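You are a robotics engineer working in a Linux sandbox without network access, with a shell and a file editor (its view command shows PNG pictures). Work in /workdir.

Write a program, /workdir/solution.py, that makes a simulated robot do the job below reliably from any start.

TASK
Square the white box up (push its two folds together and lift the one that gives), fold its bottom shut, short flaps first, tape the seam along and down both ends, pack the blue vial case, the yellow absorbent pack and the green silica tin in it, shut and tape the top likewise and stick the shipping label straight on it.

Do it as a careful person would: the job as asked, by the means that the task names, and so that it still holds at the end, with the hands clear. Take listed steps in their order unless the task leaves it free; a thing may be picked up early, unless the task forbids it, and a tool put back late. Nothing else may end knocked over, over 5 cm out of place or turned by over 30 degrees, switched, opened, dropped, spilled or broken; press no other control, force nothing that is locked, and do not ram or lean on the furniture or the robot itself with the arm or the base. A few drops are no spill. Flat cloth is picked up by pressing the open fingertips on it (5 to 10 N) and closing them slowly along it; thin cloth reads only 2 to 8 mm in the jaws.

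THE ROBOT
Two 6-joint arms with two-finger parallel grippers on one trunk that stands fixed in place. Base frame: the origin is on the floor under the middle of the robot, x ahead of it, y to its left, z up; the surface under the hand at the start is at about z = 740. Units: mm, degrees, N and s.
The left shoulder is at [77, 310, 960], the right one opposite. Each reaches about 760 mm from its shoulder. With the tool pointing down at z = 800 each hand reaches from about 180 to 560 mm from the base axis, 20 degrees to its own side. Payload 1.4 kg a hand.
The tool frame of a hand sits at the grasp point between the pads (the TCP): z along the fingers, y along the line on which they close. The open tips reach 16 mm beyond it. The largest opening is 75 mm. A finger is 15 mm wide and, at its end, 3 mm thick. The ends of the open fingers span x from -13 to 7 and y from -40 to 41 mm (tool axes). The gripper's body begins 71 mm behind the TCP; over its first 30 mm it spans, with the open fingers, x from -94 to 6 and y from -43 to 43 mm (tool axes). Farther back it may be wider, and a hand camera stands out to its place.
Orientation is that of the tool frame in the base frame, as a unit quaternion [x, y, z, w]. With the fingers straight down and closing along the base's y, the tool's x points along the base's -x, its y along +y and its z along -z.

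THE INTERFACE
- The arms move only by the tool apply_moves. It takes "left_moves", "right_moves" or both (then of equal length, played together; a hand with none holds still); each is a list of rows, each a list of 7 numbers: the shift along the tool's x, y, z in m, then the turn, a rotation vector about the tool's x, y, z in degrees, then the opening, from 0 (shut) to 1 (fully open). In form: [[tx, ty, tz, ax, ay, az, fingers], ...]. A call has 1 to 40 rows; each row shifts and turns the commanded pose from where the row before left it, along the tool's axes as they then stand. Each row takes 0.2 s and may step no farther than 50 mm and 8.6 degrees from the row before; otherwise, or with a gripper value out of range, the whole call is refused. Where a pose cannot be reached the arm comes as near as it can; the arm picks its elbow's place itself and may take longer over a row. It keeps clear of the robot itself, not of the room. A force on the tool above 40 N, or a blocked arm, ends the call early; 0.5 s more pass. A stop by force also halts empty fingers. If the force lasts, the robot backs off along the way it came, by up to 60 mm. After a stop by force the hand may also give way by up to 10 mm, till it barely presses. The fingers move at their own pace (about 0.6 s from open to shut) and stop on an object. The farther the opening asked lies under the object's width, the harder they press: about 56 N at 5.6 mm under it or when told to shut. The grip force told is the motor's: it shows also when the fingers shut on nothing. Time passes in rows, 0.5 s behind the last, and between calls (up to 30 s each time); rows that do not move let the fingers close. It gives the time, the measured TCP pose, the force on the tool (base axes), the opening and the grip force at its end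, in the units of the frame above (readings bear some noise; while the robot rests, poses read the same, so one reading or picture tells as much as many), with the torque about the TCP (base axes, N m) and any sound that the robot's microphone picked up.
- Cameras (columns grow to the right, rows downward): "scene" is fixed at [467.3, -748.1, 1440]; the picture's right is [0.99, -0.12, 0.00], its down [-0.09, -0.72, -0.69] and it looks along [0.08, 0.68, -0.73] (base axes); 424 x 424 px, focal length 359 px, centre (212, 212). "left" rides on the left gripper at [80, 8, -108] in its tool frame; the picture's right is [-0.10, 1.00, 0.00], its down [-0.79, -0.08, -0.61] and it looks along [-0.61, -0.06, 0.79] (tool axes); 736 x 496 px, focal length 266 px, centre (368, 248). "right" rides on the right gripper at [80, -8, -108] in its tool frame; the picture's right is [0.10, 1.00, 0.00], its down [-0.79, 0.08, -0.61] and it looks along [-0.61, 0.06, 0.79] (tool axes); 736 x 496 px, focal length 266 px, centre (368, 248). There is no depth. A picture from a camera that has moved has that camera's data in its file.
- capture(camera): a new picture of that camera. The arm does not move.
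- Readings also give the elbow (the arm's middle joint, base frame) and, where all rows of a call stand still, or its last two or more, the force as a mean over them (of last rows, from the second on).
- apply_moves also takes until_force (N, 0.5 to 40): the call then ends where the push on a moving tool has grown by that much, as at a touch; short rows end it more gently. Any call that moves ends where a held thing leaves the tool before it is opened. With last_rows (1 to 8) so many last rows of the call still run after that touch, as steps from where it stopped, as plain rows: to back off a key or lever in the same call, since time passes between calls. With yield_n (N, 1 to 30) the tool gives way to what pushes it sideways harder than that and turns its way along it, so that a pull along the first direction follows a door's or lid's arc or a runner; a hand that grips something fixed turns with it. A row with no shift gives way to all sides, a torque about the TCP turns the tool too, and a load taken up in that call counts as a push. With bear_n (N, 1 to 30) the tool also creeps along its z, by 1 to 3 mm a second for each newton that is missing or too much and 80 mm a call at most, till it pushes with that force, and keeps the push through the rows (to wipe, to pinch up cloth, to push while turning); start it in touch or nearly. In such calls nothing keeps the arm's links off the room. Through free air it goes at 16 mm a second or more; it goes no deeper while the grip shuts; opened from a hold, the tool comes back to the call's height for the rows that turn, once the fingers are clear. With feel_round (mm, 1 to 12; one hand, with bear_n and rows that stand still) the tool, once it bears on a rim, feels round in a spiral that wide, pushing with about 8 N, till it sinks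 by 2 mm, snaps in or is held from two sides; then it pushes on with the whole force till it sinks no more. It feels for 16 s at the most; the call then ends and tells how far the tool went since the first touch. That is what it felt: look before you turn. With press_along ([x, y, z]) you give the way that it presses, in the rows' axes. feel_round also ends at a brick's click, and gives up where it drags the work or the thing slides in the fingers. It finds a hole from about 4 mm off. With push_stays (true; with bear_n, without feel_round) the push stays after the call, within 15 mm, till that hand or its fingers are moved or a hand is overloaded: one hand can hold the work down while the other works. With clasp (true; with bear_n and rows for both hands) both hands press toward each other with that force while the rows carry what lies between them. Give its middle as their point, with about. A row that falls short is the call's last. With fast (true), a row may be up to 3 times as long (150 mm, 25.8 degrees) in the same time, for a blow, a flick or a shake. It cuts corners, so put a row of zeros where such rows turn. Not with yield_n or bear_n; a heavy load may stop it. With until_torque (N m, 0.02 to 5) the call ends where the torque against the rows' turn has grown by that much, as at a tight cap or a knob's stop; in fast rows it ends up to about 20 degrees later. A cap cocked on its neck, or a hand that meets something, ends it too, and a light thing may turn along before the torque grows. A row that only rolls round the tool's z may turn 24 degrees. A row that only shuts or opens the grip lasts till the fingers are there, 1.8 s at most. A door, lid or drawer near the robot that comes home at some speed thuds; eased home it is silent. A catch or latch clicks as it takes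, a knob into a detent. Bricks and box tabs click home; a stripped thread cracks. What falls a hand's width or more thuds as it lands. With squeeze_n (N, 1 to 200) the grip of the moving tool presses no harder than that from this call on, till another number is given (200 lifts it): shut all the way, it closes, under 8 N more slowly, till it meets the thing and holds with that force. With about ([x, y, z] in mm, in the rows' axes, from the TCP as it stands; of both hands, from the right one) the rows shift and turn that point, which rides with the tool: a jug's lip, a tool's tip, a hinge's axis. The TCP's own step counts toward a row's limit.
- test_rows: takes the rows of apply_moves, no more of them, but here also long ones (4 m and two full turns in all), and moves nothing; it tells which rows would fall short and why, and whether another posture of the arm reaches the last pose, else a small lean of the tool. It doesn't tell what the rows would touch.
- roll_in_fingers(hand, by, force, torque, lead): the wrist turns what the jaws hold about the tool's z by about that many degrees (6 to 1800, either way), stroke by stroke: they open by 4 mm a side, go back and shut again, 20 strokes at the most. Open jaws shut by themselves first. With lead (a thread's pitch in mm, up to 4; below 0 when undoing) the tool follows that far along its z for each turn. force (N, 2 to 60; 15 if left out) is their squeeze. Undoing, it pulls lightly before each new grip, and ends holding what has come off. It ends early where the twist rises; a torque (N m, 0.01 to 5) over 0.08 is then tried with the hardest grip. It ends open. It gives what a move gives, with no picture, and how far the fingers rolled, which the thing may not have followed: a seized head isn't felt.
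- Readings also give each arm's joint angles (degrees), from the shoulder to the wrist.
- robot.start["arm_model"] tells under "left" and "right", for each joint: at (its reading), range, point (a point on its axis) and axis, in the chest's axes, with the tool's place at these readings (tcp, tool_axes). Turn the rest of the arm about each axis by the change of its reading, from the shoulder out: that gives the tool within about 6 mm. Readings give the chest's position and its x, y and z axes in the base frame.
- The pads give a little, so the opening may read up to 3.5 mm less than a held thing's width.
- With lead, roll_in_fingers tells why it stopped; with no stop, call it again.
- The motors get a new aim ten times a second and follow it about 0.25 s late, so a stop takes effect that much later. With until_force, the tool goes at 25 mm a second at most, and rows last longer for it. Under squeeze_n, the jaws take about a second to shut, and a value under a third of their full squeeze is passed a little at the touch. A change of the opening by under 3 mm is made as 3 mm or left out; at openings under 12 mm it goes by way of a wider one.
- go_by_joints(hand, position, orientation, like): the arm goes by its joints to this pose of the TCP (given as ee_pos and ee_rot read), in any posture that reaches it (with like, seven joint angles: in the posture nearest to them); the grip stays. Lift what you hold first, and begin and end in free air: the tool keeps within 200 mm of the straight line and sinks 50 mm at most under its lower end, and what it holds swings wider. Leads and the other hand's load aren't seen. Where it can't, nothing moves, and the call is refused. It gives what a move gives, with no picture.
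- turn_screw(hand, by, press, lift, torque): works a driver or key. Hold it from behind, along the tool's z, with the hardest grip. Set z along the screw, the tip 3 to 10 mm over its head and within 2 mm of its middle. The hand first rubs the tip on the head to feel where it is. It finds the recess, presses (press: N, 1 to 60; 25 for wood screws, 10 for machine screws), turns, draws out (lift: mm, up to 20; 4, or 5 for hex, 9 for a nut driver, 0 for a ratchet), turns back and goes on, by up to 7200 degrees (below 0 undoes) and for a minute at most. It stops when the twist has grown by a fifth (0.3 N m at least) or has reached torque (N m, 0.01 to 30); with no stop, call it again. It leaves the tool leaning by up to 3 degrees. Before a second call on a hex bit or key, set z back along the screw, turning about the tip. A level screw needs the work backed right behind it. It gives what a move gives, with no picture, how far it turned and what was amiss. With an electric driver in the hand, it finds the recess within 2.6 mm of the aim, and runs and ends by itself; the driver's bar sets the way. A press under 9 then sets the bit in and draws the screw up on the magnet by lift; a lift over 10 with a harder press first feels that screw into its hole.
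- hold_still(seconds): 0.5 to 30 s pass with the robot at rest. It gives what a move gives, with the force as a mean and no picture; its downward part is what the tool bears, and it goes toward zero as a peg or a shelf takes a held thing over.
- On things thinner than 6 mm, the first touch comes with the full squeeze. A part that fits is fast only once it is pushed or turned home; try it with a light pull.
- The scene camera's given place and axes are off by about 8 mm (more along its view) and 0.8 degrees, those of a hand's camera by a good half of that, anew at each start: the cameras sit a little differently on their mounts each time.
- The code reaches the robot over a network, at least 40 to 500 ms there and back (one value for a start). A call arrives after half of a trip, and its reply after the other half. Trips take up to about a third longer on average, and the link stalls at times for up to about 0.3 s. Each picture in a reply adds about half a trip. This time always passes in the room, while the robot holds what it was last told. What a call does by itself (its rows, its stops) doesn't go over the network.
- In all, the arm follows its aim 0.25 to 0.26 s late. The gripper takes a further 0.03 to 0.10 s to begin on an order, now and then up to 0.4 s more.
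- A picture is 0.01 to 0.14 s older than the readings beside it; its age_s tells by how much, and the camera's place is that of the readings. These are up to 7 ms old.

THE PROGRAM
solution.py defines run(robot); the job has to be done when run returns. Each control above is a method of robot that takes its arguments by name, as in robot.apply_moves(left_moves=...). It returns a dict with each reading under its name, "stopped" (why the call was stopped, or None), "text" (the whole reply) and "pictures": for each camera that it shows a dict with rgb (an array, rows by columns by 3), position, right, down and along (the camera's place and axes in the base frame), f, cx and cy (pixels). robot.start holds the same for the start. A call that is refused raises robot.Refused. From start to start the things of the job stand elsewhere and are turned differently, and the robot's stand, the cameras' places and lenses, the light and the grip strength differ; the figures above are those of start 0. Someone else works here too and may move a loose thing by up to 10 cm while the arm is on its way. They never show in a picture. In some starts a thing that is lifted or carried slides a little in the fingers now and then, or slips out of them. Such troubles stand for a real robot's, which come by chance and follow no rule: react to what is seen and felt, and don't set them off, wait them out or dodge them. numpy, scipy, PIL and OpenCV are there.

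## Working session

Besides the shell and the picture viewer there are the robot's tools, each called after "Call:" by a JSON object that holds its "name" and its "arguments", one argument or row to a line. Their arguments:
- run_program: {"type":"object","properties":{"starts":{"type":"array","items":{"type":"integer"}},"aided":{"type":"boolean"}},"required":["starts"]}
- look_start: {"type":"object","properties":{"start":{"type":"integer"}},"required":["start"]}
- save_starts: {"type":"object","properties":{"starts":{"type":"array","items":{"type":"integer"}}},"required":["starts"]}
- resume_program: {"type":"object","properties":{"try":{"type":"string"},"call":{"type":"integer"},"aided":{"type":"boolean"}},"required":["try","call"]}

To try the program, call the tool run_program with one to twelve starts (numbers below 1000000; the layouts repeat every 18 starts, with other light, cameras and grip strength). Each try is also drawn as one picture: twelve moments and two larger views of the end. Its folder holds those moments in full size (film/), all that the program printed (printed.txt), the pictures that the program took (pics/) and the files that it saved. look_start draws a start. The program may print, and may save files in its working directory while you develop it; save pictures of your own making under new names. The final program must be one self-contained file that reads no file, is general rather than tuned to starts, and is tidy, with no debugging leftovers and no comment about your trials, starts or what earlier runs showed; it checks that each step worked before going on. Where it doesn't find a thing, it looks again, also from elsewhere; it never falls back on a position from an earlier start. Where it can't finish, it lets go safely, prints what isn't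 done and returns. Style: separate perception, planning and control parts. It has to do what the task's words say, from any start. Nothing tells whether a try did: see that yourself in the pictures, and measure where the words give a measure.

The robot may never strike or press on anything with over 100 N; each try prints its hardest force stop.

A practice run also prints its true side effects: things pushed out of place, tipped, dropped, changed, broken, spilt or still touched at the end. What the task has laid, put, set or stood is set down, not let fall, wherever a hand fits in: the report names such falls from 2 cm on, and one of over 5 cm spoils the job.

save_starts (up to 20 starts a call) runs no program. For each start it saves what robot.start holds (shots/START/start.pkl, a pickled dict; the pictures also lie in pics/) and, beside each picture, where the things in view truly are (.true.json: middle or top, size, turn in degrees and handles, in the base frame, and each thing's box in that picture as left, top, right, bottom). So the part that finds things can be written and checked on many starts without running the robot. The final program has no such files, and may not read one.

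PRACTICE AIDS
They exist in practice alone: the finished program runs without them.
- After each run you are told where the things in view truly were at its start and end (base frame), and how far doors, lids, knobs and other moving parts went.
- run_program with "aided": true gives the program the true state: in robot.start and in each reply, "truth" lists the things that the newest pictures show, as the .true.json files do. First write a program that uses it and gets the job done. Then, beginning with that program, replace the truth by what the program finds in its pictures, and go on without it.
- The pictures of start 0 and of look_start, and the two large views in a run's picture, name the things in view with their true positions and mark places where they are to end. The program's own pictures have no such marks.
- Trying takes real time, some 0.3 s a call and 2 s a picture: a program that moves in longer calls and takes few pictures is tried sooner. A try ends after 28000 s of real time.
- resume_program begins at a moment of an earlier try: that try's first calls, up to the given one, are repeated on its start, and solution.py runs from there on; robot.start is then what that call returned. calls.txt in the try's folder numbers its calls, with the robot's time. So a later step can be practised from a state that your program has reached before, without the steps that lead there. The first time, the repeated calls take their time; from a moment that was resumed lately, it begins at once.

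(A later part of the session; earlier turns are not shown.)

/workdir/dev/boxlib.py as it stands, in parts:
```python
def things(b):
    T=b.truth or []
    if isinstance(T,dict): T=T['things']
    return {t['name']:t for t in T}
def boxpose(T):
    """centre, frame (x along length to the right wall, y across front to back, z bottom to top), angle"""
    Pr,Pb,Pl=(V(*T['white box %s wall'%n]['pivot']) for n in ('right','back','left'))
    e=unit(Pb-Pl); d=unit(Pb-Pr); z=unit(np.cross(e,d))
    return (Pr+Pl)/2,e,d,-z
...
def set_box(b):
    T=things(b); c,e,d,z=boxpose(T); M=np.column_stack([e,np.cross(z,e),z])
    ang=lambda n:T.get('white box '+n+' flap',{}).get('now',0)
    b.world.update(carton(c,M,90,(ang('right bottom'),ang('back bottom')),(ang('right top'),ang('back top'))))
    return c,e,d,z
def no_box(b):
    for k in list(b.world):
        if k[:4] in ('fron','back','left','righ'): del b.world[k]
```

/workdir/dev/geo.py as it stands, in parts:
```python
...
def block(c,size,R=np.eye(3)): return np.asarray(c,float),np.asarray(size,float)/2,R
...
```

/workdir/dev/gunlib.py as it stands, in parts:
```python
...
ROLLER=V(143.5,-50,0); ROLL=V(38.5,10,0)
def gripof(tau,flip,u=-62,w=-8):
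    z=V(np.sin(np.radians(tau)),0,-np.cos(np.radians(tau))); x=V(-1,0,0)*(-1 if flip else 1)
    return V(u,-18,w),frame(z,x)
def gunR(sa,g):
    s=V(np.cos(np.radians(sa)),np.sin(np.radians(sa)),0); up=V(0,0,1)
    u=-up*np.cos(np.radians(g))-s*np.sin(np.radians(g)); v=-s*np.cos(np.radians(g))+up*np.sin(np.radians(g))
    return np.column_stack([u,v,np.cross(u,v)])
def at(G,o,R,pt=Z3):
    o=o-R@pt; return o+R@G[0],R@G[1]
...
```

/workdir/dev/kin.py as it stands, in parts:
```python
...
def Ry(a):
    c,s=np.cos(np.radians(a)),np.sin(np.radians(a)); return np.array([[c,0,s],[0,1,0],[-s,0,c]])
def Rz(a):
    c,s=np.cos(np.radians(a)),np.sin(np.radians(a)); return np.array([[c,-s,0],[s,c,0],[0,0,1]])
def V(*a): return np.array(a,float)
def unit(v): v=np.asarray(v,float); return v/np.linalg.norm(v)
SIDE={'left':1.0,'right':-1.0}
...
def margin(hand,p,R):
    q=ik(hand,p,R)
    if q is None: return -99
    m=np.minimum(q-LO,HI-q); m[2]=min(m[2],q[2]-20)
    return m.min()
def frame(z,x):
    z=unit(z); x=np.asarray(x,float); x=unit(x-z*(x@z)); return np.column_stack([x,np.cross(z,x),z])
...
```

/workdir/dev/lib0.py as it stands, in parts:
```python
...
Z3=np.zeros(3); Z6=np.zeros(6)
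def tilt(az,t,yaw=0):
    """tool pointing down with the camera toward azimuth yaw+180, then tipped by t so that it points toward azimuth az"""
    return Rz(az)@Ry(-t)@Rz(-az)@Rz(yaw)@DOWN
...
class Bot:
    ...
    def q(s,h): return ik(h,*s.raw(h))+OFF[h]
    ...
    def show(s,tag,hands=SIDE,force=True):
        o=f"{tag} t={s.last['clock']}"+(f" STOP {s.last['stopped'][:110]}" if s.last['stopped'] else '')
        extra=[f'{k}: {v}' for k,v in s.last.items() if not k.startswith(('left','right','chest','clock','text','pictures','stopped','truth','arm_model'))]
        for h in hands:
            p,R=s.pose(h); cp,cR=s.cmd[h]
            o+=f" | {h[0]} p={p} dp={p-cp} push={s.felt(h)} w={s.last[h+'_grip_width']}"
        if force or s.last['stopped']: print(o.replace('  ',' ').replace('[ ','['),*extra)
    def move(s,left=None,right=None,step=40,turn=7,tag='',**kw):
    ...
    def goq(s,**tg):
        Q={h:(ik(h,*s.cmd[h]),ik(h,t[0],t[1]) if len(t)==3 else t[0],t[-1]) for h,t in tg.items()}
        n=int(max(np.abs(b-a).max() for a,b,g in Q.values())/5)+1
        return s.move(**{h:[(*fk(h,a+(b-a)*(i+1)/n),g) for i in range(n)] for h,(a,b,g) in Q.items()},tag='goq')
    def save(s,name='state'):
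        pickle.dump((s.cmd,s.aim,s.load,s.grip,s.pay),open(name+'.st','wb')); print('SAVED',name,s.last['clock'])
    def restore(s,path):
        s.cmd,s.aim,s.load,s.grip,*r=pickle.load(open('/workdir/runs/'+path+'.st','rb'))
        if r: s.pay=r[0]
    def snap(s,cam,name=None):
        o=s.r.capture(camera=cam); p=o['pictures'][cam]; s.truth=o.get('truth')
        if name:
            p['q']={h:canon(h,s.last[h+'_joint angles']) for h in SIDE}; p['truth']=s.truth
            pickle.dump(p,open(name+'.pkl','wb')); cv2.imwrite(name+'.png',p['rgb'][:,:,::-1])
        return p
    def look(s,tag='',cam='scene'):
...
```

View /workdir/start0/pics/000_scene.png

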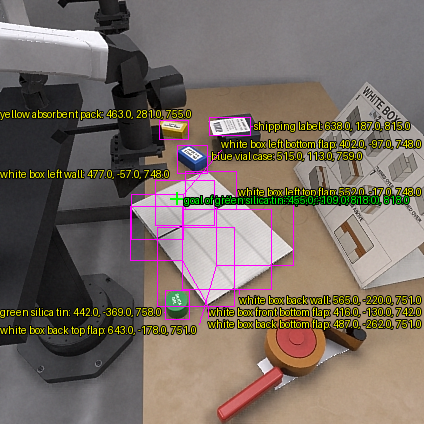

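```bash
cd /workdir/dev; cat >> boxlib.py <<'EOF'
def seam(b):
    """middle of the upper face and its frame: x along the seam toward the left, y toward the robot, z up"""
    c,e,d,z=boxpose(things(b)); s=unit(e*V(1,1,0)); s*=np.sign(s[1]); S=np.column_stack([s,np.cross(V(0,0,1),s),V(0,0,1)])
    return c+V(0,0,51),S
def seq(L): return {h:[l[h] for l in L] for h in L[0]}
def sind(a): return np.sin(np.radians(a))
def cosd(a): return np.cos(np.radians(a))
EOF
cat > e5.py <<'EOF'
def run(robot):
    b=Bot(robot); b.restore('041_start4/state'); b.verbose=False
    b.world['pack']=block((490,178,755),(90,52,30),Rz(-100))
    b.look(); set_box(b); o,S=seam(b)
    b.move(left=(V(400,260,1050),tilt(-30,45,0),0),right=(V(380,-200,1060),tilt(30,45,0),0.5),step=20)
    Rl=frame((sind(40),0,-cosd(40)),(-1,0,0))
    def pin(o,S,back=0): return o+S@(V(-30,77,48)-Rl[:,2]*back),S@Rl
    b.move(right=(*pin(o,S,70),0.4),step=20)
    no_box(b)
    b.move(right=(*pin(o,S),0.4),step=10)
    b.move(right=[(*pin(o,S),0)]*2,squeeze_n=20); b.look()
    o2=V(480,-50,o[2]); S2=Rz(120)
    b.move(right=(*pin(o2,S2),0),step=6,turn=2); b.look()
    b.move(right=[(*pin(o2,S2),0.4)]*2+[(*pin(o2,S2,70),0.4)],step=15); b.look()
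    set_box(b); o,S=seam(b); print(o,S[:,0])
    b.save('moved')
    no_box(b)
    def R(h): 
        k=1 if h=='right' else -1
        return S@frame((k*sind(40),-k*0.25,-cosd(40)),(-k,0,0))
    def at_(a,r=55,off=2):
        w={}
        for h in SIDE:
            k=1 if h=='right' else -1
            u=V(0,-k*sind(a),cosd(a)); n=V(0,k*cosd(a),sind(a))
            w[h]=(o+S@(V(-k*15,k*77,0)+u*r+n*off)-R(h)@V(6,0,16),R(h),0)
        return w
    b.move(**at_(0,115,35),step=15)
    b.move(**at_(0,55,25),step=15); b.look()
    b.move(**seq([at_(a,55,6) for a in range(0,31,5)])); b.look()
    b.move(**seq([at_(a,55,6) for a in range(35,61,5)])); b.look()
    b.move(**seq([at_(a,55,3) for a in range(65,96,5)])); b.look()
    b.move(**seq([at_(a,55,4) for a in range(85,20,-5)])); b.look()
    b.save()
EOF
./mk boxlib.py e5.py; python3 dry.py 041_start4/s08
```

```text
['317: b.move(right=(*pin(o2,S2),0),step=6,turn=2); b.look()', '202: a,A=prev[h]; c,C=prev[h]=s.toraw(h,p0+(p-p0)*i/n,R0@Rot.from_rotvec(rv*i/n).as_matrix(),f0+(f-f0)*i/n)'] ValueError('LIMIT right [  17.8   35.6   63.2   89.7  -40.1 -104.5] at [ 420.8 -105.7  965. ]')
```

```bash
cd /workdir/dev; python3 - <<'EOF'
s=open('e5.py').read()
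s=s.replace("b.move(left=(V(400,260,1050),tilt(-30,45,0),0),right=(V(380,-200,1060),tilt(30,45,0),0.5),step=20)","b.move(left=(V(380,200,1060),tilt(-30,45,0),0.4),right=(V(380,-240,1050),tilt(30,45,0),0),step=20)")
s=s.replace("Rl=frame((sind(40),0,-cosd(40)),(-1,0,0))","Rl=frame((-sind(45),0,-cosd(45)),(1,0,0))").replace("V(-30,77,48)","V(40,77,48)")
s=s.replace("b.move(right=(*pin","b.move(left=(*pin").replace("b.move(right=[(*pin","b.move(left=[(*pin")
open('e5.py','w').write(s)
EOF
./mk boxlib.py e5.py; python3 dry.py 041_start4/s08
```

```text
['332: b.move(**at_(0,115,35),step=15)', '202: a,A=prev[h]; c,C=prev[h]=s.toraw(h,p0+(p-p0)*i/n,R0@Rot.from_rotvec(rv*i/n).as_matrix(),f0+(f-f0)*i/n)'] ValueError('left unreachable [ 478.4   12.  1035.1]')
```

```bash
cd /workdir/dev; cat > t.py <<'EOF'
exec(open('kin.py').read())
def sind(a): return np.sin(np.radians(a))
def cosd(a): return np.cos(np.radians(a))
for cx,cy,sa in ((480,-50,120),(440,0,120),(430,0,90),(480,0,90),(440,-30,105)):
  o=V(cx,cy,917); S=Rz(sa)
  for h,k in (('left',-1),('right',1),('left',1),('right',-1)):
    s=SIDE[h]; out=[]
    for t in (20,35,50,65):
        best=(-99,)
        for roll in (0,90,180,270):
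            R=S@frame((-s*sind(t),0,-cosd(t)),(0,1,0))@Rz(roll)
            m=min(margin(h,o+S@V(s*10,y*k,z)-R@V(0,0,16),R) for y,z in ((100,90),(100,55),(20,0)))
            best=max(best,(round(m),roll))
        out.append(best)
    print(cx,cy,sa,h,'near' if k>0 else 'far',out)
EOF
python3 t.py
```

```text
480 -50 120 left far [(-99, 270), (1, 180), (38, 0), (53, 90)]
480 -50 120 right near [(-7, 90), (-10, 90), (-21, 270), (-25, 180)]
480 -50 120 left near [(13, 180), (42, 0), (63, 90), (59, 90)]
480 -50 120 right far [(-99, 270), (-99, 270), (-99, 270), (-99, 270)]
440 0 120 left far [(-2, 180), (25, 0), (54, 0), (49, 90)]
440 0 120 right near [(0, 90), (1, 90), (-2, 90), (-10, 90)]
440 0 120 left near [(20, 0), (45, 0), (61, 90), (44, 90)]
440 0 120 right far [(-99, 270), (-99, 270), (-99, 270), (-99, 270)]
430 0 90 left far [(-99, 270), (-34, 180), (2, 270), (28, 90)]
430 0 90 right near [(13, 0), (29, 270), (45, 270), (31, 270)]
430 0 90 left near [(13, 0), (29, 90), (45, 90), (31, 90)]
430 0 90 right far [(-99, 270), (-34, 180), (2, 90), (28, 270)]
480 0 90 left far [(-99, 270), (-99, 270), (-36, 180), (-2, 270)]
480 0 90 right near [(6, 270), (24, 270), (41, 270), (29, 270)]
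480 0 90 left near [(6, 90), (24, 90), (41, 90), (29, 90)]
480 0 90 right far [(-99, 270), (-99, 270), (-36, 180), (-2, 90)]
440 -30 105 left far [(-99, 270), (-14, 180), (29, 90), (40, 90)]
440 -30 105 right near [(10, 90), (16, 90), (20, 90), (21, 90)]
440 -30 105 left near [(16, 0), (40, 0), (57, 90), (48, 90)]
440 -30 105 right far [(-99, 270), (-99, 270), (-99, 270), (-99, 270)]
```

```bash
cd /workdir/dev; python3 - <<'EOF'
s=open('e5.py').read()
s=s.replace("""        k=1 if h=='right' else -1
        return S@frame((k*sind(40),-k*0.25,-cosd(40)),(-k,0,0))""","""        return S@(frame((0.3,-sind(38),-cosd(38)),(0,1,0)) if h=='right' else frame((-sind(50),0,-cosd(50)),(0,1,0)))""")
s=s.replace("    set_box(b); o,S=seam(b); print(o,S[:,0])","    set_box(b); o,S=seam(b); print(o,S[:,0])\n    if hasattr(robot,'P'): o,S=o2,S2")
s=s.replace("b.move(**at_(0,115,35),step=15)","b.move(left=(o+S@V(90,0,130),R('left'),0),step=20)\n    b.move(**at_(0,115,25),step=15)")
open('e5.py','w').write(s)
EOF
./mk boxlib.py e5.py; python3 dry.py 041_start4/s08
```

```text
dry ok
```

Call:
{"name": "resume_program", "arguments": {
  "try": "runs/041_start4",
  "call": 92,
  "aided": true
}}

```text
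start 4: the program ran to its end; ended at 176 s after 22 calls; force stops 0; side effects: parcel back bottom is still touched; parcel front bottom is still touched; picture: runs/042_start4/film.png
truly, at the start (base frame, mm): white box middle [495.0, -25.0, 742.0], turned -90.0 degrees; blue vial case middle [490.0, 277.0, 759.0], turned 91.0 degrees; white box inside top [450.0, -25.0, 818.0], turned -90.0 degrees; yellow absorbent pack middle [490.0, 149.0, 755.0], turned -100.0 degrees; green silica tin middle [400.0, -365.0, 758.0], turned -90.0 degrees; shipping label middle [615.0, 240.0, 815.0], turned -90.0 degrees; white box back bottom flap middle [406.0, -175.0, 751.0], turned to 0.0 degrees (shut 90.0, open 0.0); white box right bottom flap middle [410.0, -210.0, 744.0], turned to -0.0 degrees (shut 90.0, open 0.0); white box front bottom flap middle [406.0, -25.0, 742.0], turned to 0.0 degrees (shut 90.0, open 0.0); white box left bottom flap middle [410.0, 10.0, 748.0], turned to 0.0 degrees (shut 90.0, open 0.0); white box back wall middle [495.0, -175.0, 751.0], turned to 178.0 degrees (shut 90.0, open 0.0); white box left wall middle [495.0, 10.0, 748.0], turned to 2.0 degrees (shut 90.0, open 0.0); white box right wall middle [495.0, -210.0, 744.0], turned to 2.0 degrees (shut 90.0, open 0.0); label feeder middle [641.0, 240.0, 777.0], turned -90.0 degrees; white box left top flap middle [580.0, 10.0, 748.0], turned to 0.0 degrees (shut 90.0, open 0.0); white box back top flap middle [584.0, -175.0, 751.0], turned to 0.0 degrees (shut 90.0, open 0.0)
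truly, at the end (base frame, mm): white box middle [443.0, -112.0, 866.0], turned -45.0 degrees; blue vial case middle [490.0, 277.0, 759.0], turned 91.0 degrees; white box inside top [497.0, -57.0, 911.0], turned -45.0 degrees; yellow absorbent pack middle [490.0, 178.0, 755.0], turned -90.0 degrees; green silica tin middle [400.0, -365.0, 758.0], turned -90.0 degrees; shipping label middle [615.0, 240.0, 815.0], turned -90.0 degrees; white box back bottom flap middle [548.0, -7.0, 955.0], turned to 8.4 degrees (shut 90.0, open 0.0); white box front bottom flap middle [447.0, -108.0, 955.0], turned to 8.2 degrees (shut 90.0, open 0.0); white box left bottom flap middle [444.0, -5.0, 922.0], turned to 76.7 degrees (shut 90.0, open 0.0); white box back wall middle [551.0, -3.0, 866.0], turned to 90.2 degrees (shut 90.0, open 0.0); white box right bottom flap middle [551.0, -110.0, 924.0], turned to 72.9 degrees (shut 90.0, open 0.0); white box left wall middle [418.0, 22.0, 866.0], turned to 89.8 degrees (shut 90.0, open 0.0); white box right wall middle [577.0, -136.0, 866.0], turned to 89.8 degrees (shut 90.0, open 0.0); white box back top flap middle [551.0, -3.0, 778.0], turned to 0.7 degrees (shut 90.0, open 0.0); white box front top flap middle [444.0, -111.0, 778.0], turned to 1.1 degrees (shut 90.0, open 0.0); white box left top flap middle [418.0, 22.0, 782.0], turned to 0.0 degrees (shut 90.0, open 0.0)
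truly, parts that move: white box back bottom flap turns from 90 (shut) to 0 (open) degrees: 0 at the start, 0 to 8.8 on the way, 8.4 at the end; white box right bottom flap turns from 90 (shut) to 0 (open) degrees: -0 at the start, -0 to 137.4 on the way, 72.9 at the end; white box front bottom flap turns from 90 (shut) to 0 (open) degrees: 0 at the start, 0 to 10.8 on the way, 8.2 at the end; white box left bottom flap turns from 90 (shut) to 0 (open) degrees: 0 at the start, 0 to 144.4 on the way, 76.7 at the end; white box back wall turns from 90 (shut) to 0 (open) degrees: 178 at the start, 89 to 178 on the way, 90.2 at the end; white box left wall turns from 90 (shut) to 0 (open) degrees: 2 at the start, 2 to 91 on the way, 89.8 at the end; white box right wall turns from 90 (shut) to 0 (open) degrees: 2 at the start, 2 to 91 on the way, 89.8 at the end; white box left top flap turns from 90 (shut) to 0 (open) degrees: 0 at the start, 0 to 0 on the way, 0 at the end
   [1] box [350, 8, 866] yaw -91 tilt 90; btf=1 bw=90[504, 5, 866] lbf=77 lw=90 rbf=73 rw=90
   [2] box [349, 8, 867] yaw -89 tilt 90; btf=1 bw=91[503, 7, 866] fbf=1 lbf=77 lw=89 rbf=73 rw=89
   [3] box [415, -87, 866] yaw -59 tilt 90; btf=1 bw=92[548, -11, 866] fbf=1 lbf=77 lw=88 rbf=73 rw=88
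   [4] box [415, -87, 866] yaw -59 tilt 90; btf=1 bw=92[548, -11, 866] fbf=1 lbf=77 lw=88 rbf=73 rw=88
[481.5 -48.5 917. ] [-0.5  0.9 -0. ]
SAVED moved 157.2
   [5] box [415, -87, 866] yaw -59 tilt 90; btf=1 bw=92[548, -11, 866] fbf=1 lbf=77 lw=88 rbf=73 rw=88
   [6] bbf=8 box [442, -114, 866] yaw -45 tilt 90; btf=1 bw=90[553, -7, 866] fbf=10 lbf=77 lw=90 rbf=73 rw=90
   [7] bbf=8 box [444, -111, 866] yaw -46 tilt 90; btf=3 bw=90[555, -5, 866] fbf=10 lbf=77 lw=90 rbf=73 rw=90
   [8] bbf=9 box [453, -102, 866] yaw -47 tilt 90; btf=11 bw=90[567, 1, 865] fbf=11 ftf=-6 lbf=77 lw=90 rbf=73 rw=90
   [9] bbf=8 box [443, -112, 866] yaw -45 tilt 90; bw=90[551, -3, 866] fbf=8 ftf=1 lbf=77 lw=90 rbf=73 rw=90
SAVED state 175.7
```

```bash
cd /workdir/dev; grep -n "157\.\|156\." ../runs/042_start4/calls.txt; cat > e6.py <<'EOF'
def run(robot):
    b=Bot(robot); b.restore('042_start4/moved'); b.verbose=False
    b.world['pack']=block((490,178,755),(90,52,30),Rz(-100))
    b.look(); set_box(b); o,S=seam(b)
    for k in ('leftb','rightb'): del b.world[k]
    def R(h,t):
        s=SIDE[h]; return S@frame((-s*np.tan(np.radians(t)),-np.tan(np.radians(20 if h=='right' else 10)),-1),(s,0,0))
    def at_(a,r=58,off=2,t=10):
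        w={}
        for h in SIDE:
            s=SIDE[h]; u=V(-s*sind(a),0,cosd(a)); n=V(s*cosd(a),0,sind(a))
            w[h]=(o+S@(V(s*112,-12,-4)+u*r+n*off)-R(h,t)@V(6 if a>100 else -3,0,16),R(h,t),0)
        return w
    w=at_(75,58,85,30); b.goq(**w)
    b.move(**at_(75,58,10,30),step=15)
    b.move(**seq([at_(a,58,2,25-(a-80)*0.24) for a in range(80,151,5)])); b.look()
    b.move(**seq([at_(a,58,2,7) for a in range(152,161,4)])); b.look()
    b.move(**seq([at_(a,58,2,7) for a in range(162,171,4)])); b.look(); b.show('170')
    b.move(**seq([at_(a,58,2,7) for a in range(172,177,4)])); b.look(); b.show('176')
    b.move(**seq([at_(a,58,2,min(25,7+(160-a)*0.24)) for a in range(160,70,-10)]+[at_(75,58,85,30)])); b.look()
    b.save('short')
    no_box(b)
    Rn=S@frame((0.3,-sind(38),-cosd(38)),(0,1,0))
    def near(a,r=55,off=2): return (o+S@(V(0,77,0)+V(0,-sind(a),cosd(a))*r+V(0,cosd(a),sind(a))*off)-Rn@V(6,0,16),Rn,0)
    b.move(left=(b.cmd['left'][0]+S@V(80,0,30),None,0),right=near(0,115,35),step=15)
    b.move(right=near(0,55,25),step=15)
    for A in (range(0,21,5),range(25,51,5),range(55,96,5)):
        b.move(right=[near(a,55,4) for a in A]); b.look()
    b.move(right=[near(a,55,4) for a in range(85,20,-10)]); b.look()
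    b.save()
EOF
./mk boxlib.py e6.py; python3 dry.py 042_start4/s04
```

```text
101:101 157.2 s apply_moves
102:102 157.4 s capture
['318: w=at_(75,58,85,30); b.goq(**w)', '232: n=int(max(np.abs(b-a).max() for a,b,g in Q.values())/5)+1'] TypeError("unsupported operand type(s) for -: 'NoneType' and 'float'")
```

```bash
cd /workdir/dev; sed -i 's/np.radians(20 if h==.right. else 10)/np.radians(32 if h=="right" else 10)/; s/at_(75,58,85,30)/at_(75,58,70,20)/g; s/at_(75,58,10,30)/at_(75,58,10,20)/; s/V(s\*112,-12,-4)/V(s*112,-22 if s<0 else -5,-4)/' e6.py; ./mk boxlib.py e6.py; python3 dry.py 042_start4/s04
```

```text
dry okline 63  N=5 {'l-r': (-9, 1, 2, 4)}
line 64  N=15 {'r-backb': (-22, 4, 14), 'l-r': (-22, 2, 2, 12)}
line 65  N=3 {'r-back': (4, 2, 2), 'r-backb': (-24, 4, 1), 'l-r': (-20, 2, 2, 0)}
line 66  N=3 {'l-left': (1, 1, 2), 'r-back': (2, 2, 2), 'r-backb': (-24, 4, 0), 'r-right': (-2, 2, 2), 'l-r': (-6, 1, 2, 0)}
line 67  N=2 {'l-left': (-2, 1, 1), 'r-back': (2, 2, 0), 'r-backb': (-25, 4, 1), 'r-right': (-6, 2, 1)}
line 68  N=11 {'r-back': (4, 2, 0), 'r-backb': (-24, 4, 0), 'l-r': (-22, 2, 2, 2)}
```

```bash
cd /workdir/dev; cat > e6.py <<'EOF'
def run(robot):
    b=Bot(robot); b.restore('041_start4/state'); b.verbose=False
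    b.world['pack']=block((490,178,755),(90,52,30),Rz(-100))
    b.look(); set_box(b); o,S=seam(b)
    for k in ('leftb','rightb'): del b.world[k]
    def R(h,t):
        s=SIDE[h]; return S@frame((-s*np.tan(np.radians(t)),-np.tan(np.radians(8)),-1),(s,0,0))
    def one(h,a,t,r=58,off=2):
        s=SIDE[h]; u=V(-s*sind(a),0,cosd(a)); n=V(s*cosd(a),0,sind(a))
        return (o+S@(V(s*112,-8,-4)+u*r+n*off)-R(h,t)@V(6 if a>100 else -3,0,16),R(h,t),0)
    def at_(a,t,a2=None,t2=None): return {'left':one('left',a,t),'right':one('right',a2 or a,t2 or t)}
    b.move(**seq([at_(a,32) for a in range(60,131,10)])); b.look()
    b.move(**seq([at_(a,32-(a-130)*0.8,130,35) for a in range(135,161,5)])); b.look()
    b.move(**seq([at_(a,7,130,35) for a in range(162,171,4)])); b.look(); b.show('170')
    b.move(**seq([at_(a,6,130,35) for a in range(172,177,4)])); b.look(); b.show('176')
    b.move(**seq([at_(a,32-(a-130)*0.8,130,35) for a in range(160,129,-10)]))
    b.move(**seq([at_(130,35,a,32-(a-130)*0.8) for a in range(135,161,5)]+[at_(130,35,a,7) for a in range(162,171,4)])); b.look()
    b.move(**seq([at_(130,35,a,32-(a-130)*0.8) for a in range(160,129,-10)]+[at_(a,32) for a in range(120,50,-10)])); b.look()
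    b.move(**{h:(b.cmd[h][0]+V(0,SIDE[h]*50,60),None,0) for h in SIDE},step=15)
    b.save('short')
    no_box(b)
    Rn=S@frame((0.5,-sind(38),-cosd(38)),(0,1,0))
    def near(a,r=55,off=2): return (o+S@(V(0,77,0)+V(0,-sind(a),cosd(a))*r+V(0,cosd(a),sind(a))*off)-Rn@V(6,0,16),Rn,0)
    b.move(left=(b.cmd['left'][0]+S@V(80,0,0),None,0),right=near(0,115,35),step=15)
    b.move(right=near(0,55,25),step=15)
    for A in (range(0,21,5),range(25,51,5),range(55,96,5)):
        b.move(right=[near(a,55,4) for a in A]); b.look()
    b.move(right=[near(a,55,4) for a in range(85,20,-10)]); b.look()
    b.save()
EOF
./mk boxlib.py e6.py; python3 dry.py 041_start4/s08
```

```text
dry okline 62  N=3 {'l-left': (1, 1, 2)}
line 63  N=2 {'l-left': (-2, 1, 1)}
line 65  N=9 {'r-right': (1, 1, 8)}
```

Call:
{"name": "resume_program", "arguments": {
  "try": "runs/041_start4",
  "call": 92,
  "aided": true
}}

```text
start 4: the program ran to its end; ended at 172 s after 25 calls; force stops 0; side effects: none; picture: runs/043_start4/film.png
truly, at the start (base frame, mm): white box middle [495.0, -25.0, 742.0], turned -90.0 degrees; blue vial case middle [490.0, 277.0, 759.0], turned 91.0 degrees; white box inside top [450.0, -25.0, 818.0], turned -90.0 degrees; yellow absorbent pack middle [490.0, 149.0, 755.0], turned -100.0 degrees; green silica tin middle [400.0, -365.0, 758.0], turned -90.0 degrees; shipping label middle [615.0, 240.0, 815.0], turned -90.0 degrees; white box back bottom flap middle [406.0, -175.0, 751.0], turned to 0.0 degrees (shut 90.0, open 0.0); white box right bottom flap middle [410.0, -210.0, 744.0], turned to -0.0 degrees (shut 90.0, open 0.0); white box front bottom flap middle [406.0, -25.0, 742.0], turned to 0.0 degrees (shut 90.0, open 0.0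); white box left bottom flap middle [410.0, 10.0, 748.0], turned to 0.0 degrees (shut 90.0, open 0.0); white box back wall middle [495.0, -175.0, 751.0], turned to 178.0 degrees (shut 90.0, open 0.0); white box left wall middle [495.0, 10.0, 748.0], turned to 2.0 degrees (shut 90.0, open 0.0); white box right wall middle [495.0, -210.0, 744.0], turned to 2.0 degrees (shut 90.0, open 0.0); label feeder middle [641.0, 240.0, 777.0], turned -90.0 degrees; white box left top flap middle [580.0, 10.0, 748.0], turned to 0.0 degrees (shut 90.0, open 0.0); white box back top flap middle [584.0, -175.0, 751.0], turned to 0.0 degrees (shut 90.0, open 0.0)
truly, at the end (base frame, mm): white box middle [423.0, 4.0, 866.0], turned -87.0 degrees; blue vial case middle [490.0, 277.0, 759.0], turned 91.0 degrees; white box inside top [499.0, 8.0, 911.0], turned -87.0 degrees; yellow absorbent pack middle [490.0, 178.0, 755.0], turned -90.0 degrees; green silica tin middle [400.0, -365.0, 758.0], turned -90.0 degrees; shipping label middle [615.0, 240.0, 815.0], turned -90.0 degrees; white box front bottom flap middle [424.0, 4.0, 955.0], turned to 1.4 degrees (shut 90.0, open 0.0); white box left bottom flap middle [494.0, 78.0, 910.0], turned to 95.0 degrees (shut 90.0, open 0.0); white box right bottom flap middle [505.0, -69.0, 918.0], turned to 82.8 degrees (shut 90.0, open 0.0); white box left wall middle [493.0, 116.0, 866.0], turned to 87.4 degrees (shut 90.0, open 0.0); white box back bottom flap middle [576.0, 6.0, 955.0], turned to 0.0 degrees (shut 90.0, open 0.0); white box right wall middle [506.0, -107.0, 866.0], turned to 87.4 degrees (shut 90.0, open 0.0); white box front top flap middle [422.0, 4.0, 778.0], turned to -0.3 degrees (shut 90.0, open 0.0); white box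 back wall middle [576.0, 6.0, 866.0], turned to 92.6 degrees (shut 90.0, open 0.0); white box left top flap middle [493.0, 116.0, 782.0], turned to 0.0 degrees (shut 90.0, open 0.0); white box right top flap middle [506.0, -107.0, 782.0], turned to -0.0 degrees (shut 90.0, open 0.0)
truly, parts that move: white box back bottom flap turns from 90 (shut) to 0 (open) degrees: 0 at the start, 0 to 0 on the way, 0 at the end; white box right bottom flap turns from 90 (shut) to 0 (open) degrees: -0 at the start, -0 to 151.4 on the way, 82.8 at the end; white box front bottom flap turns from 90 (shut) to 0 (open) degrees: 0 at the start, 0 to 4.2 on the way, 1.4 at the end; white box left bottom flap turns from 90 (shut) to 0 (open) degrees: 0 at the start, 0 to 168.4 on the way, 95 at the end; white box back wall turns from 90 (shut) to 0 (open) degrees: 178 at the start, 90.4 to 178 on the way, 92.6 at the end; white box left wall turns from 90 (shut) to 0 (open) degrees: 2 at the start, 2 to 89.6 on the way, 87.4 at the end; white box right wall turns from 90 (shut) to 0 (open) degrees: 2 at the start, 2 to 89.6 on the way, 87.4 at the end; white box left top flap turns from 90 (shut) to 0 (open) degrees: 0 at the start, 0 to 0 on the way, 0 at the end
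   [1] box [350, 8, 866] yaw -91 tilt 90; btf=1 bw=90[504, 5, 866] lbf=77 lw=90 rbf=73 rw=90
   [2] box [350, 11, 866] yaw -91 tilt 90; btf=1 bw=91[504, 6, 866] lbf=126 lw=89 rbf=121 rw=89
   [3] box [350, 11, 866] yaw -91 tilt 90; btf=1 bw=91[504, 6, 866] lbf=153 lw=89 rbf=122 rw=89
line 62  N=3 {'l-left': (1, 1, 2)}
   [4] box [350, 11, 866] yaw -91 tilt 90; btf=1 bw=91[504, 6, 866] lbf=164 lw=89 rbf=122 rw=89
170 t=144.7 | l p=[435.3 93.9 870.6] dp=[1.7 -8.4 -2. ] push=[0.8 3. 3. ] w=0.0 | r p=[436. -57.3 897.6] dp=[4. 6.8 3.9] push=[-0. -1.5 -0.7] w=0.0
line 63  N=2 {'l-left': (-2, 1, 1)}
   [5] box [350, 11, 866] yaw -91 tilt 90; btf=1 bw=91[504, 6, 866] lbf=168 lw=89 rbf=122 rw=89
176 t=146.0 | l p=[435.5 98.8 870. ] dp=[1.9 -9.3 -1.7] push=[0.9 3.1 2.2] w=0.0 | r p=[436. -57.3 897.6] dp=[4. 6.8 3.9] push=[-0. -1.5 -0.7] w=0.0
line 65  N=9 {'r-right': (1, 1, 8)}
   [6] box [351, 9, 866] yaw -93 tilt 90; btf=1 bw=94[504, -8, 866] lbf=137 lw=86 rbf=151 rw=86
   [7] box [351, 9, 866] yaw -93 tilt 90; btf=1 bw=93[504, -5, 866] lbf=95 lw=87 rbf=83 rw=87
SAVED short 157.0
   [8] box [373, 10, 866] yaw -93 tilt 90; btf=1 bw=93[526, -4, 866] fbf=1 lbf=95 lw=87 rbf=83 rw=87
   [9] box [399, 9, 866] yaw -91 tilt 90; bw=93[552, 0, 866] fbf=2 lbf=95 lw=87 rbf=83 rw=87
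   [10] box [422, 5, 866] yaw -87 tilt 90; bw=93[576, 6, 866] fbf=4 lbf=95 lw=87 rbf=83 rw=87
   [11] box [423, 4, 866] yaw -87 tilt 90; bw=93[576, 6, 866] fbf=1 lbf=95 lw=87 rbf=83 rw=87
SAVED state 171.4
```

```bash
cd /workdir/dev; grep -n " 157\." ../runs/043_start4/calls.txt; cat > e5.py <<'EOF'
def run(robot):
    b=Bot(robot); b.restore('043_start4/short'); b.verbose=False
    b.world['pack']=block((490,178,755),(90,52,30),Rz(-100))
    b.look(); set_box(b); o,S=seam(b)
    b.move(left=(V(380,200,1060),tilt(-30,45,0),0.4),right=(V(380,-240,1050),tilt(30,45,0),0),step=20)
    Rl=frame((-sind(45),0,-cosd(45)),(1,0,0))
    def pin(o,S,back=0): return o+S@(V(40,77,48)-Rl[:,2]*back),S@Rl
    b.move(left=(*pin(o,S,70),0.4),step=20)
    no_box(b)
    b.move(left=(*pin(o,S),0.4),step=10)
    b.move(left=[(*pin(o,S),0)]*2,squeeze_n=20)
    o2=V(470,-50,o[2]); S2=Rz(120)
    b.move(left=(*pin(o2,S2),0),step=6,turn=2)
    b.move(left=[(*pin(o2,S2),0.4)]*2+[(*pin(o2,S2,70),0.4)],step=15); b.look()
    set_box(b); o,S=seam(b); print(o,S[:,0])
    if hasattr(robot,'P'): o,S=o2,S2
    b.save('moved')
    no_box(b)
    def R(h): 
        return S@(frame((0.3,-sind(38),-cosd(38)),(0,1,0)) if h=='right' else frame((-sind(55),0.15,-cosd(55)),(0,1,0)))
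    def at_(a,r=55,off=2):
        w={}
        for h in SIDE:
            k=1 if h=='right' else -1
            u=V(0,-k*sind(a),cosd(a)); n=V(0,k*cosd(a),sind(a))
            w[h]=(o+S@(V(0,k*77,0)+u*r+n*off)-R(h)@V(6,0,16),R(h),0)
        return w
    b.move(left=(o+S@V(90,0,130),R('left'),0),step=20)
    b.move(**at_(0,115,25),step=15)
    b.move(**at_(0,55,25),step=15); b.look()
    b.move(**seq([at_(a,55,6) for a in range(0,31,5)])); b.look()
    b.move(**seq([at_(a,55,6) for a in range(35,61,5)])); b.look()
    b.move(**seq([at_(a,55,3) for a in range(65,96,5)])); b.look(); b.show('95')
    b.move(**seq([at_(a,55,3) for a in range(100,106,5)])); b.look(); b.show('105')
    b.move(**seq([at_(a,55,4) for a in range(85,20,-10)])); b.look()
    b.save()
EOF
./mk boxlib.py e5.py; python3 dry.py 043_start4/s07
```

```text
107:107 157.0 s apply_moves
dry ok
```

Call:
{"name": "resume_program", "arguments": {
  "try": "runs/043_start4",
  "call": 107,
  "aided": true
}}

```text
start 4: the program ran to its end; ended at 194 s after 22 calls; force stops 0; side effects: none; picture: runs/044_start4/film.png
truly, at the start (base frame, mm): white box middle [495.0, -25.0, 742.0], turned -90.0 degrees; blue vial case middle [490.0, 277.0, 759.0], turned 91.0 degrees; white box inside top [450.0, -25.0, 818.0], turned -90.0 degrees; yellow absorbent pack middle [490.0, 149.0, 755.0], turned -100.0 degrees; green silica tin middle [400.0, -365.0, 758.0], turned -90.0 degrees; shipping label middle [615.0, 240.0, 815.0], turned -90.0 degrees; white box back bottom flap middle [406.0, -175.0, 751.0], turned to 0.0 degrees (shut 90.0, open 0.0); white box right bottom flap middle [410.0, -210.0, 744.0], turned to -0.0 degrees (shut 90.0, open 0.0); white box front bottom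 flap middle [406.0, -25.0, 742.0], turned to 0.0 degrees (shut 90.0, open 0.0); white box left bottom flap middle [410.0, 10.0, 748.0], turned to 0.0 degrees (shut 90.0, open 0.0); white box back wall middle [495.0, -175.0, 751.0], turned to 178.0 degrees (shut 90.0, open 0.0); white box left wall middle [495.0, 10.0, 748.0], turned to 2.0 degrees (shut 90.0, open 0.0); white box right wall middle [495.0, -210.0, 744.0], turned to 2.0 degrees (shut 90.0, open 0.0); label feeder middle [641.0, 240.0, 777.0], turned -90.0 degrees; white box left top flap middle [580.0, 10.0, 748.0], turned to 0.0 degrees (shut 90.0, open 0.0); white box back top flap middle [584.0, -175.0, 751.0], turned to 0.0 degrees (shut 90.0, open 0.0)
truly, at the end (base frame, mm): white box middle [411.0, -85.0, 866.0], turned -62.0 degrees; white box inside top [479.0, -49.0, 911.0], turned -62.0 degrees; green silica tin middle [400.0, -365.0, 758.0], turned -90.0 degrees; shipping label middle [615.0, 240.0, 815.0], turned -90.0 degrees; white box back bottom flap middle [525.0, -27.0, 945.0], turned to 43.6 degrees (shut 90.0, open 0.0); white box front bottom flap middle [436.0, -72.0, 944.0], turned to 45.9 degrees (shut 90.0, open 0.0); white box left bottom flap middle [445.0, 15.0, 910.0], turned to 94.8 degrees (shut 90.0, open 0.0); white box back wall middle [548.0, -15.0, 866.0], turned to 90.9 degrees (shut 90.0, open 0.0); white box right bottom flap middle [515.0, -115.0, 915.0], turned to 87.2 degrees (shut 90.0, open 0.0); white box left wall middle [428.0, 49.0, 866.0], turned to 89.1 degrees (shut 90.0, open 0.0); white box right wall middle [532.0, -149.0, 866.0], turned to 89.1 degrees (shut 90.0, open 0.0); white box front top flap middle [411.0, -85.0, 778.0], turned to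 0.1 degrees (shut 90.0, open 0.0); white box left top flap middle [428.0, 49.0, 782.0], turned to 0.0 degrees (shut 90.0, open 0.0); white box right top flap middle [532.0, -149.0, 782.0], turned to -0.0 degrees (shut 90.0, open 0.0); label feeder middle [641.0, 240.0, 777.0], turned -90.0 degrees; box leaflet middle [889.0, -100.0, 873.0], turned -90.0 degrees
truly, parts that move: white box back bottom flap turns from 90 (shut) to 0 (open) degrees: 0 at the start, 0 to 86.7 on the way, 43.6 at the end; white box right bottom flap turns from 90 (shut) to 0 (open) degrees: -0 at the start, -0 to 151.4 on the way, 87.2 at the end; white box front bottom flap turns from 90 (shut) to 0 (open) degrees: 0 at the start, 0 to 90.3 on the way, 45.9 at the end; white box left bottom flap turns from 90 (shut) to 0 (open) degrees: 0 at the start, 0 to 168.4 on the way, 94.8 at the end; white box back wall turns from 90 (shut) to 0 (open) degrees: 178 at the start, 90.4 to 178 on the way, 90.9 at the end; white box left wall turns from 90 (shut) to 0 (open) degrees: 2 at the start, 2 to 89.6 on the way, 89.1 at the end; white box right wall turns from 90 (shut) to 0 (open) degrees: 2 at the start, 2 to 89.6 on the way, 89.1 at the end; white box left top flap turns from 90 (shut) to 0 (open) degrees: 0 at the start, 0 to 0 on the way, 0 at the end
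   [1] box [351, 9, 866] yaw -93 tilt 90; btf=1 bw=93[504, -5, 866] lbf=95 lw=87 rbf=83 rw=87
   [2] box [403, -87, 866] yaw -60 tilt 90; bw=92[538, -14, 866] fbf=1 gun [529, -446, 769] yaw 10 tilt 0; lbf=95 lw=88 rbf=83 rw=88
[470.5 -51.  917. ] [-0.5  0.9 -0. ]
SAVED moved 175.5
   [3] box [403, -87, 866] yaw -60 tilt 90; bw=92[538, -14, 866] fbf=1 lbf=95 lw=88 rbf=83 rw=88
   [4] bbf=8 box [407, -86, 866] yaw -60 tilt 90; bw=92[543, -13, 866] fbf=12 lbf=95 lw=88 rbf=83 rw=88
   [5] bbf=24 box [410, -87, 866] yaw -62 tilt 90; bw=91[547, -16, 866] fbf=32 lbf=95 lw=89 rbf=84 rw=89
   [6] bbf=75 box [413, -85, 866] yaw -62 tilt 90; bw=91[550, -15, 866] fbf=82 ftf=-2 lbf=95 lw=89 rbf=89 rw=89
95 t=190.3 | l p=[508.6 -23.5 937.4] dp=[18.5 0.8 13.6] push=[-4. -2.5 -5.4] w=0.0 | r p=[440.1 -67.4 934.6] dp=[-9.8 0.9 4.1] push=[6.1 5.6 -9.3] w=0.0
   [7] bbf=87 box [417, -83, 866] yaw -62 tilt 90; bw=91[554, -13, 866] fbf=90 ftf=-5 lbf=95 lw=89 rbf=90 rw=89
105 t=191.7 | l p=[506.3 -25.2 929. ] dp=[15.2 -1.5 14.8] push=[-3.4 -0.9 -5.5] w=0.0 | r p=[444.2 -65. 929.5] dp=[-4.8 4.  8.4] push=[5.6  5.5 -10.9] w=0.0
   [8] bbf=44 box [411, -85, 866] yaw -62 tilt 90; bw=91[548, -15, 866] fbf=46 lbf=95 lw=89 rbf=87 rw=89
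SAVED state 194.1
```

```bash
cd /workdir/dev; tail -2 ../runs/044_start4/calls.txt; cat > e7.py <<'EOF'
def run(robot):
    b=Bot(robot); b.restore('044_start4/state'); b.verbose=False; up=V(0,0,1)
    b.world['pack']=block((490,178,755),(90,52,30),Rz(-100))
    b.look(); set_box(b); o,S=seam(b)
    b.move(left=(b.cmd['left'][0]+V(0,0,80),None,0),right=(b.cmd['right'][0]+V(-30,-60,20),None,0),step=15)
    RL=S@frame((-sind(45),0,-cosd(45)),(1,0,0))
    def hold(al,dz,g=1.0,F=Z3): return (o+S@V(al,0,2+dz)-RL@V(6,0,16),RL,g,F)
    b.move(left=hold(70,80),step=20)
    G=gripof(20,0); p,R=at(G,V(529,-446,769),Rz(10)); del b.world['gun']
    b.goq(right=(V(400,-400,1000),tilt(0,35),0.7))
    b.goq(right=(p-R[:,2]*70,R,0.7))
    b.move(right=(p,R,0.7),step=15)
    b.move(right=[(p,R,0.0)]*2,squeeze_n=200)
    b.move(right=(p+up*50,R,0),step=12)
    b.move(right=(*at(G,V(500,-450,810),Rz(60),ROLL),0),step=15,turn=4)
    p,R=at(G,V(500,-450,769),Rz(60),ROLL)
    b.move(right=(p,R,0),step=5)
    b.move(right=[(p,R,0.7),(p-R[:,2]*90,R,0.7)],step=20); T=b.look()
    G=gripof(15,1,-48); p,R=at(G,V(490,-487,769),Rz(60))
    b.move(right=(V(400,-520,900),None,0.7))
    b.goq(right=(p-R[:,2]*100,R,0.7))
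    b.move(right=(p,R,0.7),step=15)
    b.move(right=[(p,R,0.0)]*2)
    b.pay['right']=(4.0,G[1].T@(V(25,0,0)-G[0])); b.gun=G
    b.move(right=(p+V(-30,0,120),R,0),step=12)
    b.move(right=(p+V(-60,20,250),Ry(-20)@R,0),step=20)
    sa=np.degrees(np.arctan2(S[1,0],S[0,0]))
    def g(al,dz,lean): return (*at(G,o+S@V(al,0,dz),gunR(sa,lean),ROLLER),0)
    b.goq(right=g(-220,0,-10)); b.look()
    no_box(b)
    b.move(left=hold(70,0),step=8); b.move(left=hold(70,0,1,-15*up)); b.show('held'); b.look()
    b.move(right=g(-150,-45,-10),step=10); b.look(); b.snap('left','l1'); b.snap('right','r1')
    b.save()
    if hasattr(robot,'P'):
        for le in (-10,-20,-30,-40,-50,-60): print(le,[round(margin('right',*g(-126,z,le)[:2])) for z in (-60,-30,12)],file=_s.stderr)
        for le in (0,20,40,60): print(le,[round(margin('right',*g(a,14,le)[:2])) for a in (-112,-50,0,50,112)],file=_s.stderr)
        for le in (30,45,60,75,90,105): print(le,[round(margin('right',*g(126,z,le)[:2])) for z in (12,-30,-60)],file=_s.stderr)
EOF
./mk boxlib.py e7.py; python3 dry.py 044_start4/s08
```

```text
128 194.1 s apply_moves
129 194.2 s capture
dry ok-10 [59, 59, 59]
-20 [51, 51, 51]
-30 [44, 44, 44]
-40 [38, 38, 38]
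-50 [34, 34, 34]
-60 [30, 30, 30]
0 [70, 74, 73, 73, 72]
20 [71, 72, 69, 62, 54]
40 [64, 59, 52, 46, 40]
60 [54, 46, 40, 35, 30]
30 [45, 45, 45]
45 [36, 36, 36]
60 [29, 29, 29]
75 [24, 24, 24]
90 [22, 22, 22]
105 [5, 5, 5]
```

Call:
{"name": "resume_program", "arguments": {
  "try": "runs/044_start4",
  "call": 129,
  "aided": true
}}

```text
start 4: the program ran to its end; ended at 251 s after 27 calls; force stops 0; side effects: parcel back bottom is still touched; parcel front bottom is still touched; parcel gun is still touched; picture: runs/045_start4/film.png
truly, at the start (base frame, mm): white box middle [495.0, -25.0, 742.0], turned -90.0 degrees; blue vial case middle [490.0, 277.0, 759.0], turned 91.0 degrees; white box inside top [450.0, -25.0, 818.0], turned -90.0 degrees; yellow absorbent pack middle [490.0, 149.0, 755.0], turned -100.0 degrees; green silica tin middle [400.0, -365.0, 758.0], turned -90.0 degrees; shipping label middle [615.0, 240.0, 815.0], turned -90.0 degrees; white box back bottom flap middle [406.0, -175.0, 751.0], turned to 0.0 degrees (shut 90.0, open 0.0); white box right bottom flap middle [410.0, -210.0, 744.0], turned to -0.0 degrees (shut 90.0, open 0.0); white box front bottom flap middle [406.0, -25.0, 742.0], turned to 0.0 degrees (shut 90.0, open 0.0); white box left bottom flap middle [410.0, 10.0, 748.0], turned to 0.0 degrees (shut 90.0, open 0.0); white box back wall middle [495.0, -175.0, 751.0], turned to 178.0 degrees (shut 90.0, open 0.0); white box left wall middle [495.0, 10.0, 748.0], turned to 2.0 degrees (shut 90.0, open 0.0); white box right wall middle [495.0, -210.0, 744.0], turned to 2.0 degrees (shut 90.0, open 0.0); label feeder middle [641.0, 240.0, 777.0], turned -90.0 degrees; white box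 left top flap middle [580.0, 10.0, 748.0], turned to 0.0 degrees (shut 90.0, open 0.0); white box back top flap middle [584.0, -175.0, 751.0], turned to 0.0 degrees (shut 90.0, open 0.0)
truly, at the end (base frame, mm): white box middle [412.0, -85.0, 866.0], turned -62.0 degrees; white box inside top [480.0, -50.0, 911.0], turned -62.0 degrees; green silica tin middle [400.0, -365.0, 758.0], turned -90.0 degrees; shipping label middle [615.0, 240.0, 815.0], turned -90.0 degrees; white box left bottom flap middle [445.0, 15.0, 910.0], turned to 94.8 degrees (shut 90.0, open 0.0); white box left wall middle [428.0, 49.0, 866.0], turned to 89.2 degrees (shut 90.0, open 0.0); red tape gun middle [577.0, -248.0, 1003.0], turned 118.0 degrees; white box back bottom flap middle [515.0, -33.0, 917.0], turned to 90.3 degrees (shut 90.0, open 0.0); white box front bottom flap middle [445.0, -68.0, 917.0], turned to 89.7 degrees (shut 90.0, open 0.0); white box back wall middle [548.0, -15.0, 866.0], turned to 90.8 degrees (shut 90.0, open 0.0); white box right bottom flap middle [515.0, -115.0, 913.0], turned to 90.0 degrees (shut 90.0, open 0.0); white box left top flap middle [428.0, 49.0, 782.0], turned to 0.0 degrees (shut 90.0, open 0.0); white box front top flap middle [412.0, -85.0, 778.0], turned to 0.3 degrees (shut 90.0, open 0.0); white box right wall middle [532.0, -149.0, 866.0], turned to 89.2 degrees (shut 90.0, open 0.0); white box right top flap middle [532.0, -149.0, 782.0], turned to -0.0 degrees (shut 90.0, open 0.0); label feeder middle [641.0, 240.0, 777.0], turned -90.0 degrees
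truly, parts that move: white box back bottom flap turns from 90 (shut) to 0 (open) degrees: 0 at the start, 0 to 90.3 on the way, 90.3 at the end; white box right bottom flap turns from 90 (shut) to 0 (open) degrees: -0 at the start, -0 to 90 on the way, 90 at the end; white box front bottom flap turns from 90 (shut) to 0 (open) degrees: 0 at the start, 0 to 90.3 on the way, 89.7 at the end; white box left bottom flap turns from 90 (shut) to 0 (open) degrees: 0 at the start, 0 to 95 on the way, 94.8 at the end; white box back wall turns from 90 (shut) to 0 (open) degrees: 178 at the start, 90.5 to 178 on the way, 90.8 at the end; white box left wall turns from 90 (shut) to 0 (open) degrees: 2 at the start, 2 to 89.5 on the way, 89.2 at the end; white box right wall turns from 90 (shut) to 0 (open) degrees: 2 at the start, 2 to 89.5 on the way, 89.2 at the end; white box left top flap turns from 90 (shut) to 0 (open) degrees: 0 at the start, 0 to 0 on the way, 0 at the end
   [1] bbf=44 box [411, -85, 866] yaw -62 tilt 90; btf=1 bw=91[548, -15, 866] fbf=46 lbf=95 lw=89 rbf=87 rw=89
   [2] bbf=44 box [411, -85, 866] yaw -62 tilt 90; btf=1 bw=91[548, -15, 866] fbf=46 gun [489, -484, 769] yaw 59 tilt 0; lbf=95 lw=89 rbf=87 rw=89
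   [3] bbf=44 box [411, -85, 866] yaw -62 tilt 90; btf=1 bw=91[548, -15, 866] fbf=46 gun [612, -311, 1048] yaw 114 tilt 90; lbf=95 lw=89 rbf=87 rw=89
held t=247.8 | l p=[445.9 18.1 931.5] dp=[2.6 0. -3.1] push=[-2.8 4.3 -9.6] w=75.0 | r p=[621.9 -297. 1097.6] dp=[1.8 0.8 -2.4] push=[-3.3 -2.1 6.1] w=21.8
   [4] bbf=90 box [412, -85, 866] yaw -62 tilt 90; btf=1 bw=91[548, -15, 866] fbf=90 gun [612, -311, 1049] yaw 114 tilt 91; lbf=95 lw=89 rbf=90 rw=89
   [5] bbf=90 box [412, -85, 866] yaw -62 tilt 90; btf=1 bw=91[548, -15, 866] fbf=90 gun [577, -248, 1003] yaw 118 tilt 90; lbf=95 lw=89 rbf=90 rw=89
SAVED state 250.6
-10 [59, 59, 59]
-20 [51, 51, 51]
-30 [44, 44, 44]
-40 [38, 38, 38]
-50 [34, 34, 34]
-60 [30, 30, 30]
0 [70, 74, 73, 73, 72]
20 [71, 72, 69, 62, 54]
40 [64, 59, 52, 46, 40]
60 [54, 46, 40, 35, 30]
30 [45, 45, 45]
45 [36, 36, 36]
60 [29, 29, 29]
75 [24, 24, 24]
90 [22, 22, 22]
105 [5, 5, 5]
```

```bash
cd /workdir/dev; tail -2 ../runs/045_start4/calls.txt; cat crop.py; python3 - <<'EOF'
import cv2,numpy as np
r='/workdir/runs/045_start4/'
a=cv2.imread(r+'s05.png'); l=cv2.imread(r+'l1.png'); q=cv2.imread(r+'r1.png')
a=cv2.resize(a[100:400,100:400],(736,736),interpolation=cv2.INTER_CUBIC)
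o=np.zeros((992,1472,3),np.uint8); o[:736,:736]=a; o[:496,736:]=l[::-1,::-1]; o[496:,736:]=q[::-1,::-1]
cv2.imwrite('/workdir/v/a.png',o)
EOF
```

```text
155 251.0 s capture
156 251.3 s capture
import sys,cv2,numpy as np
# crop.py out cols scale x0 y0 x1 y1 files
out,cols,sc=sys.argv[1],int(sys.argv[2]),float(sys.argv[3]); x0,y0,x1,y1=map(int,sys.argv[4:8]); ims=[]
for f in sys.argv[8:]:
    im=cv2.resize(cv2.imread(f)[y0:y1,x0:x1],None,fx=sc,fy=sc,interpolation=cv2.INTER_CUBIC); cv2.putText(im,f.split('/')[-1][:-4],(4,14),0,0.5,(0,255,255),1); ims.append(im)
while len(ims)%cols: ims.append(ims[0]*0)
cv2.imwrite('/workdir/v/'+out+'.png',np.vstack([np.hstack(ims[i:i+cols]) for i in range(0,len(ims),cols)]))
```

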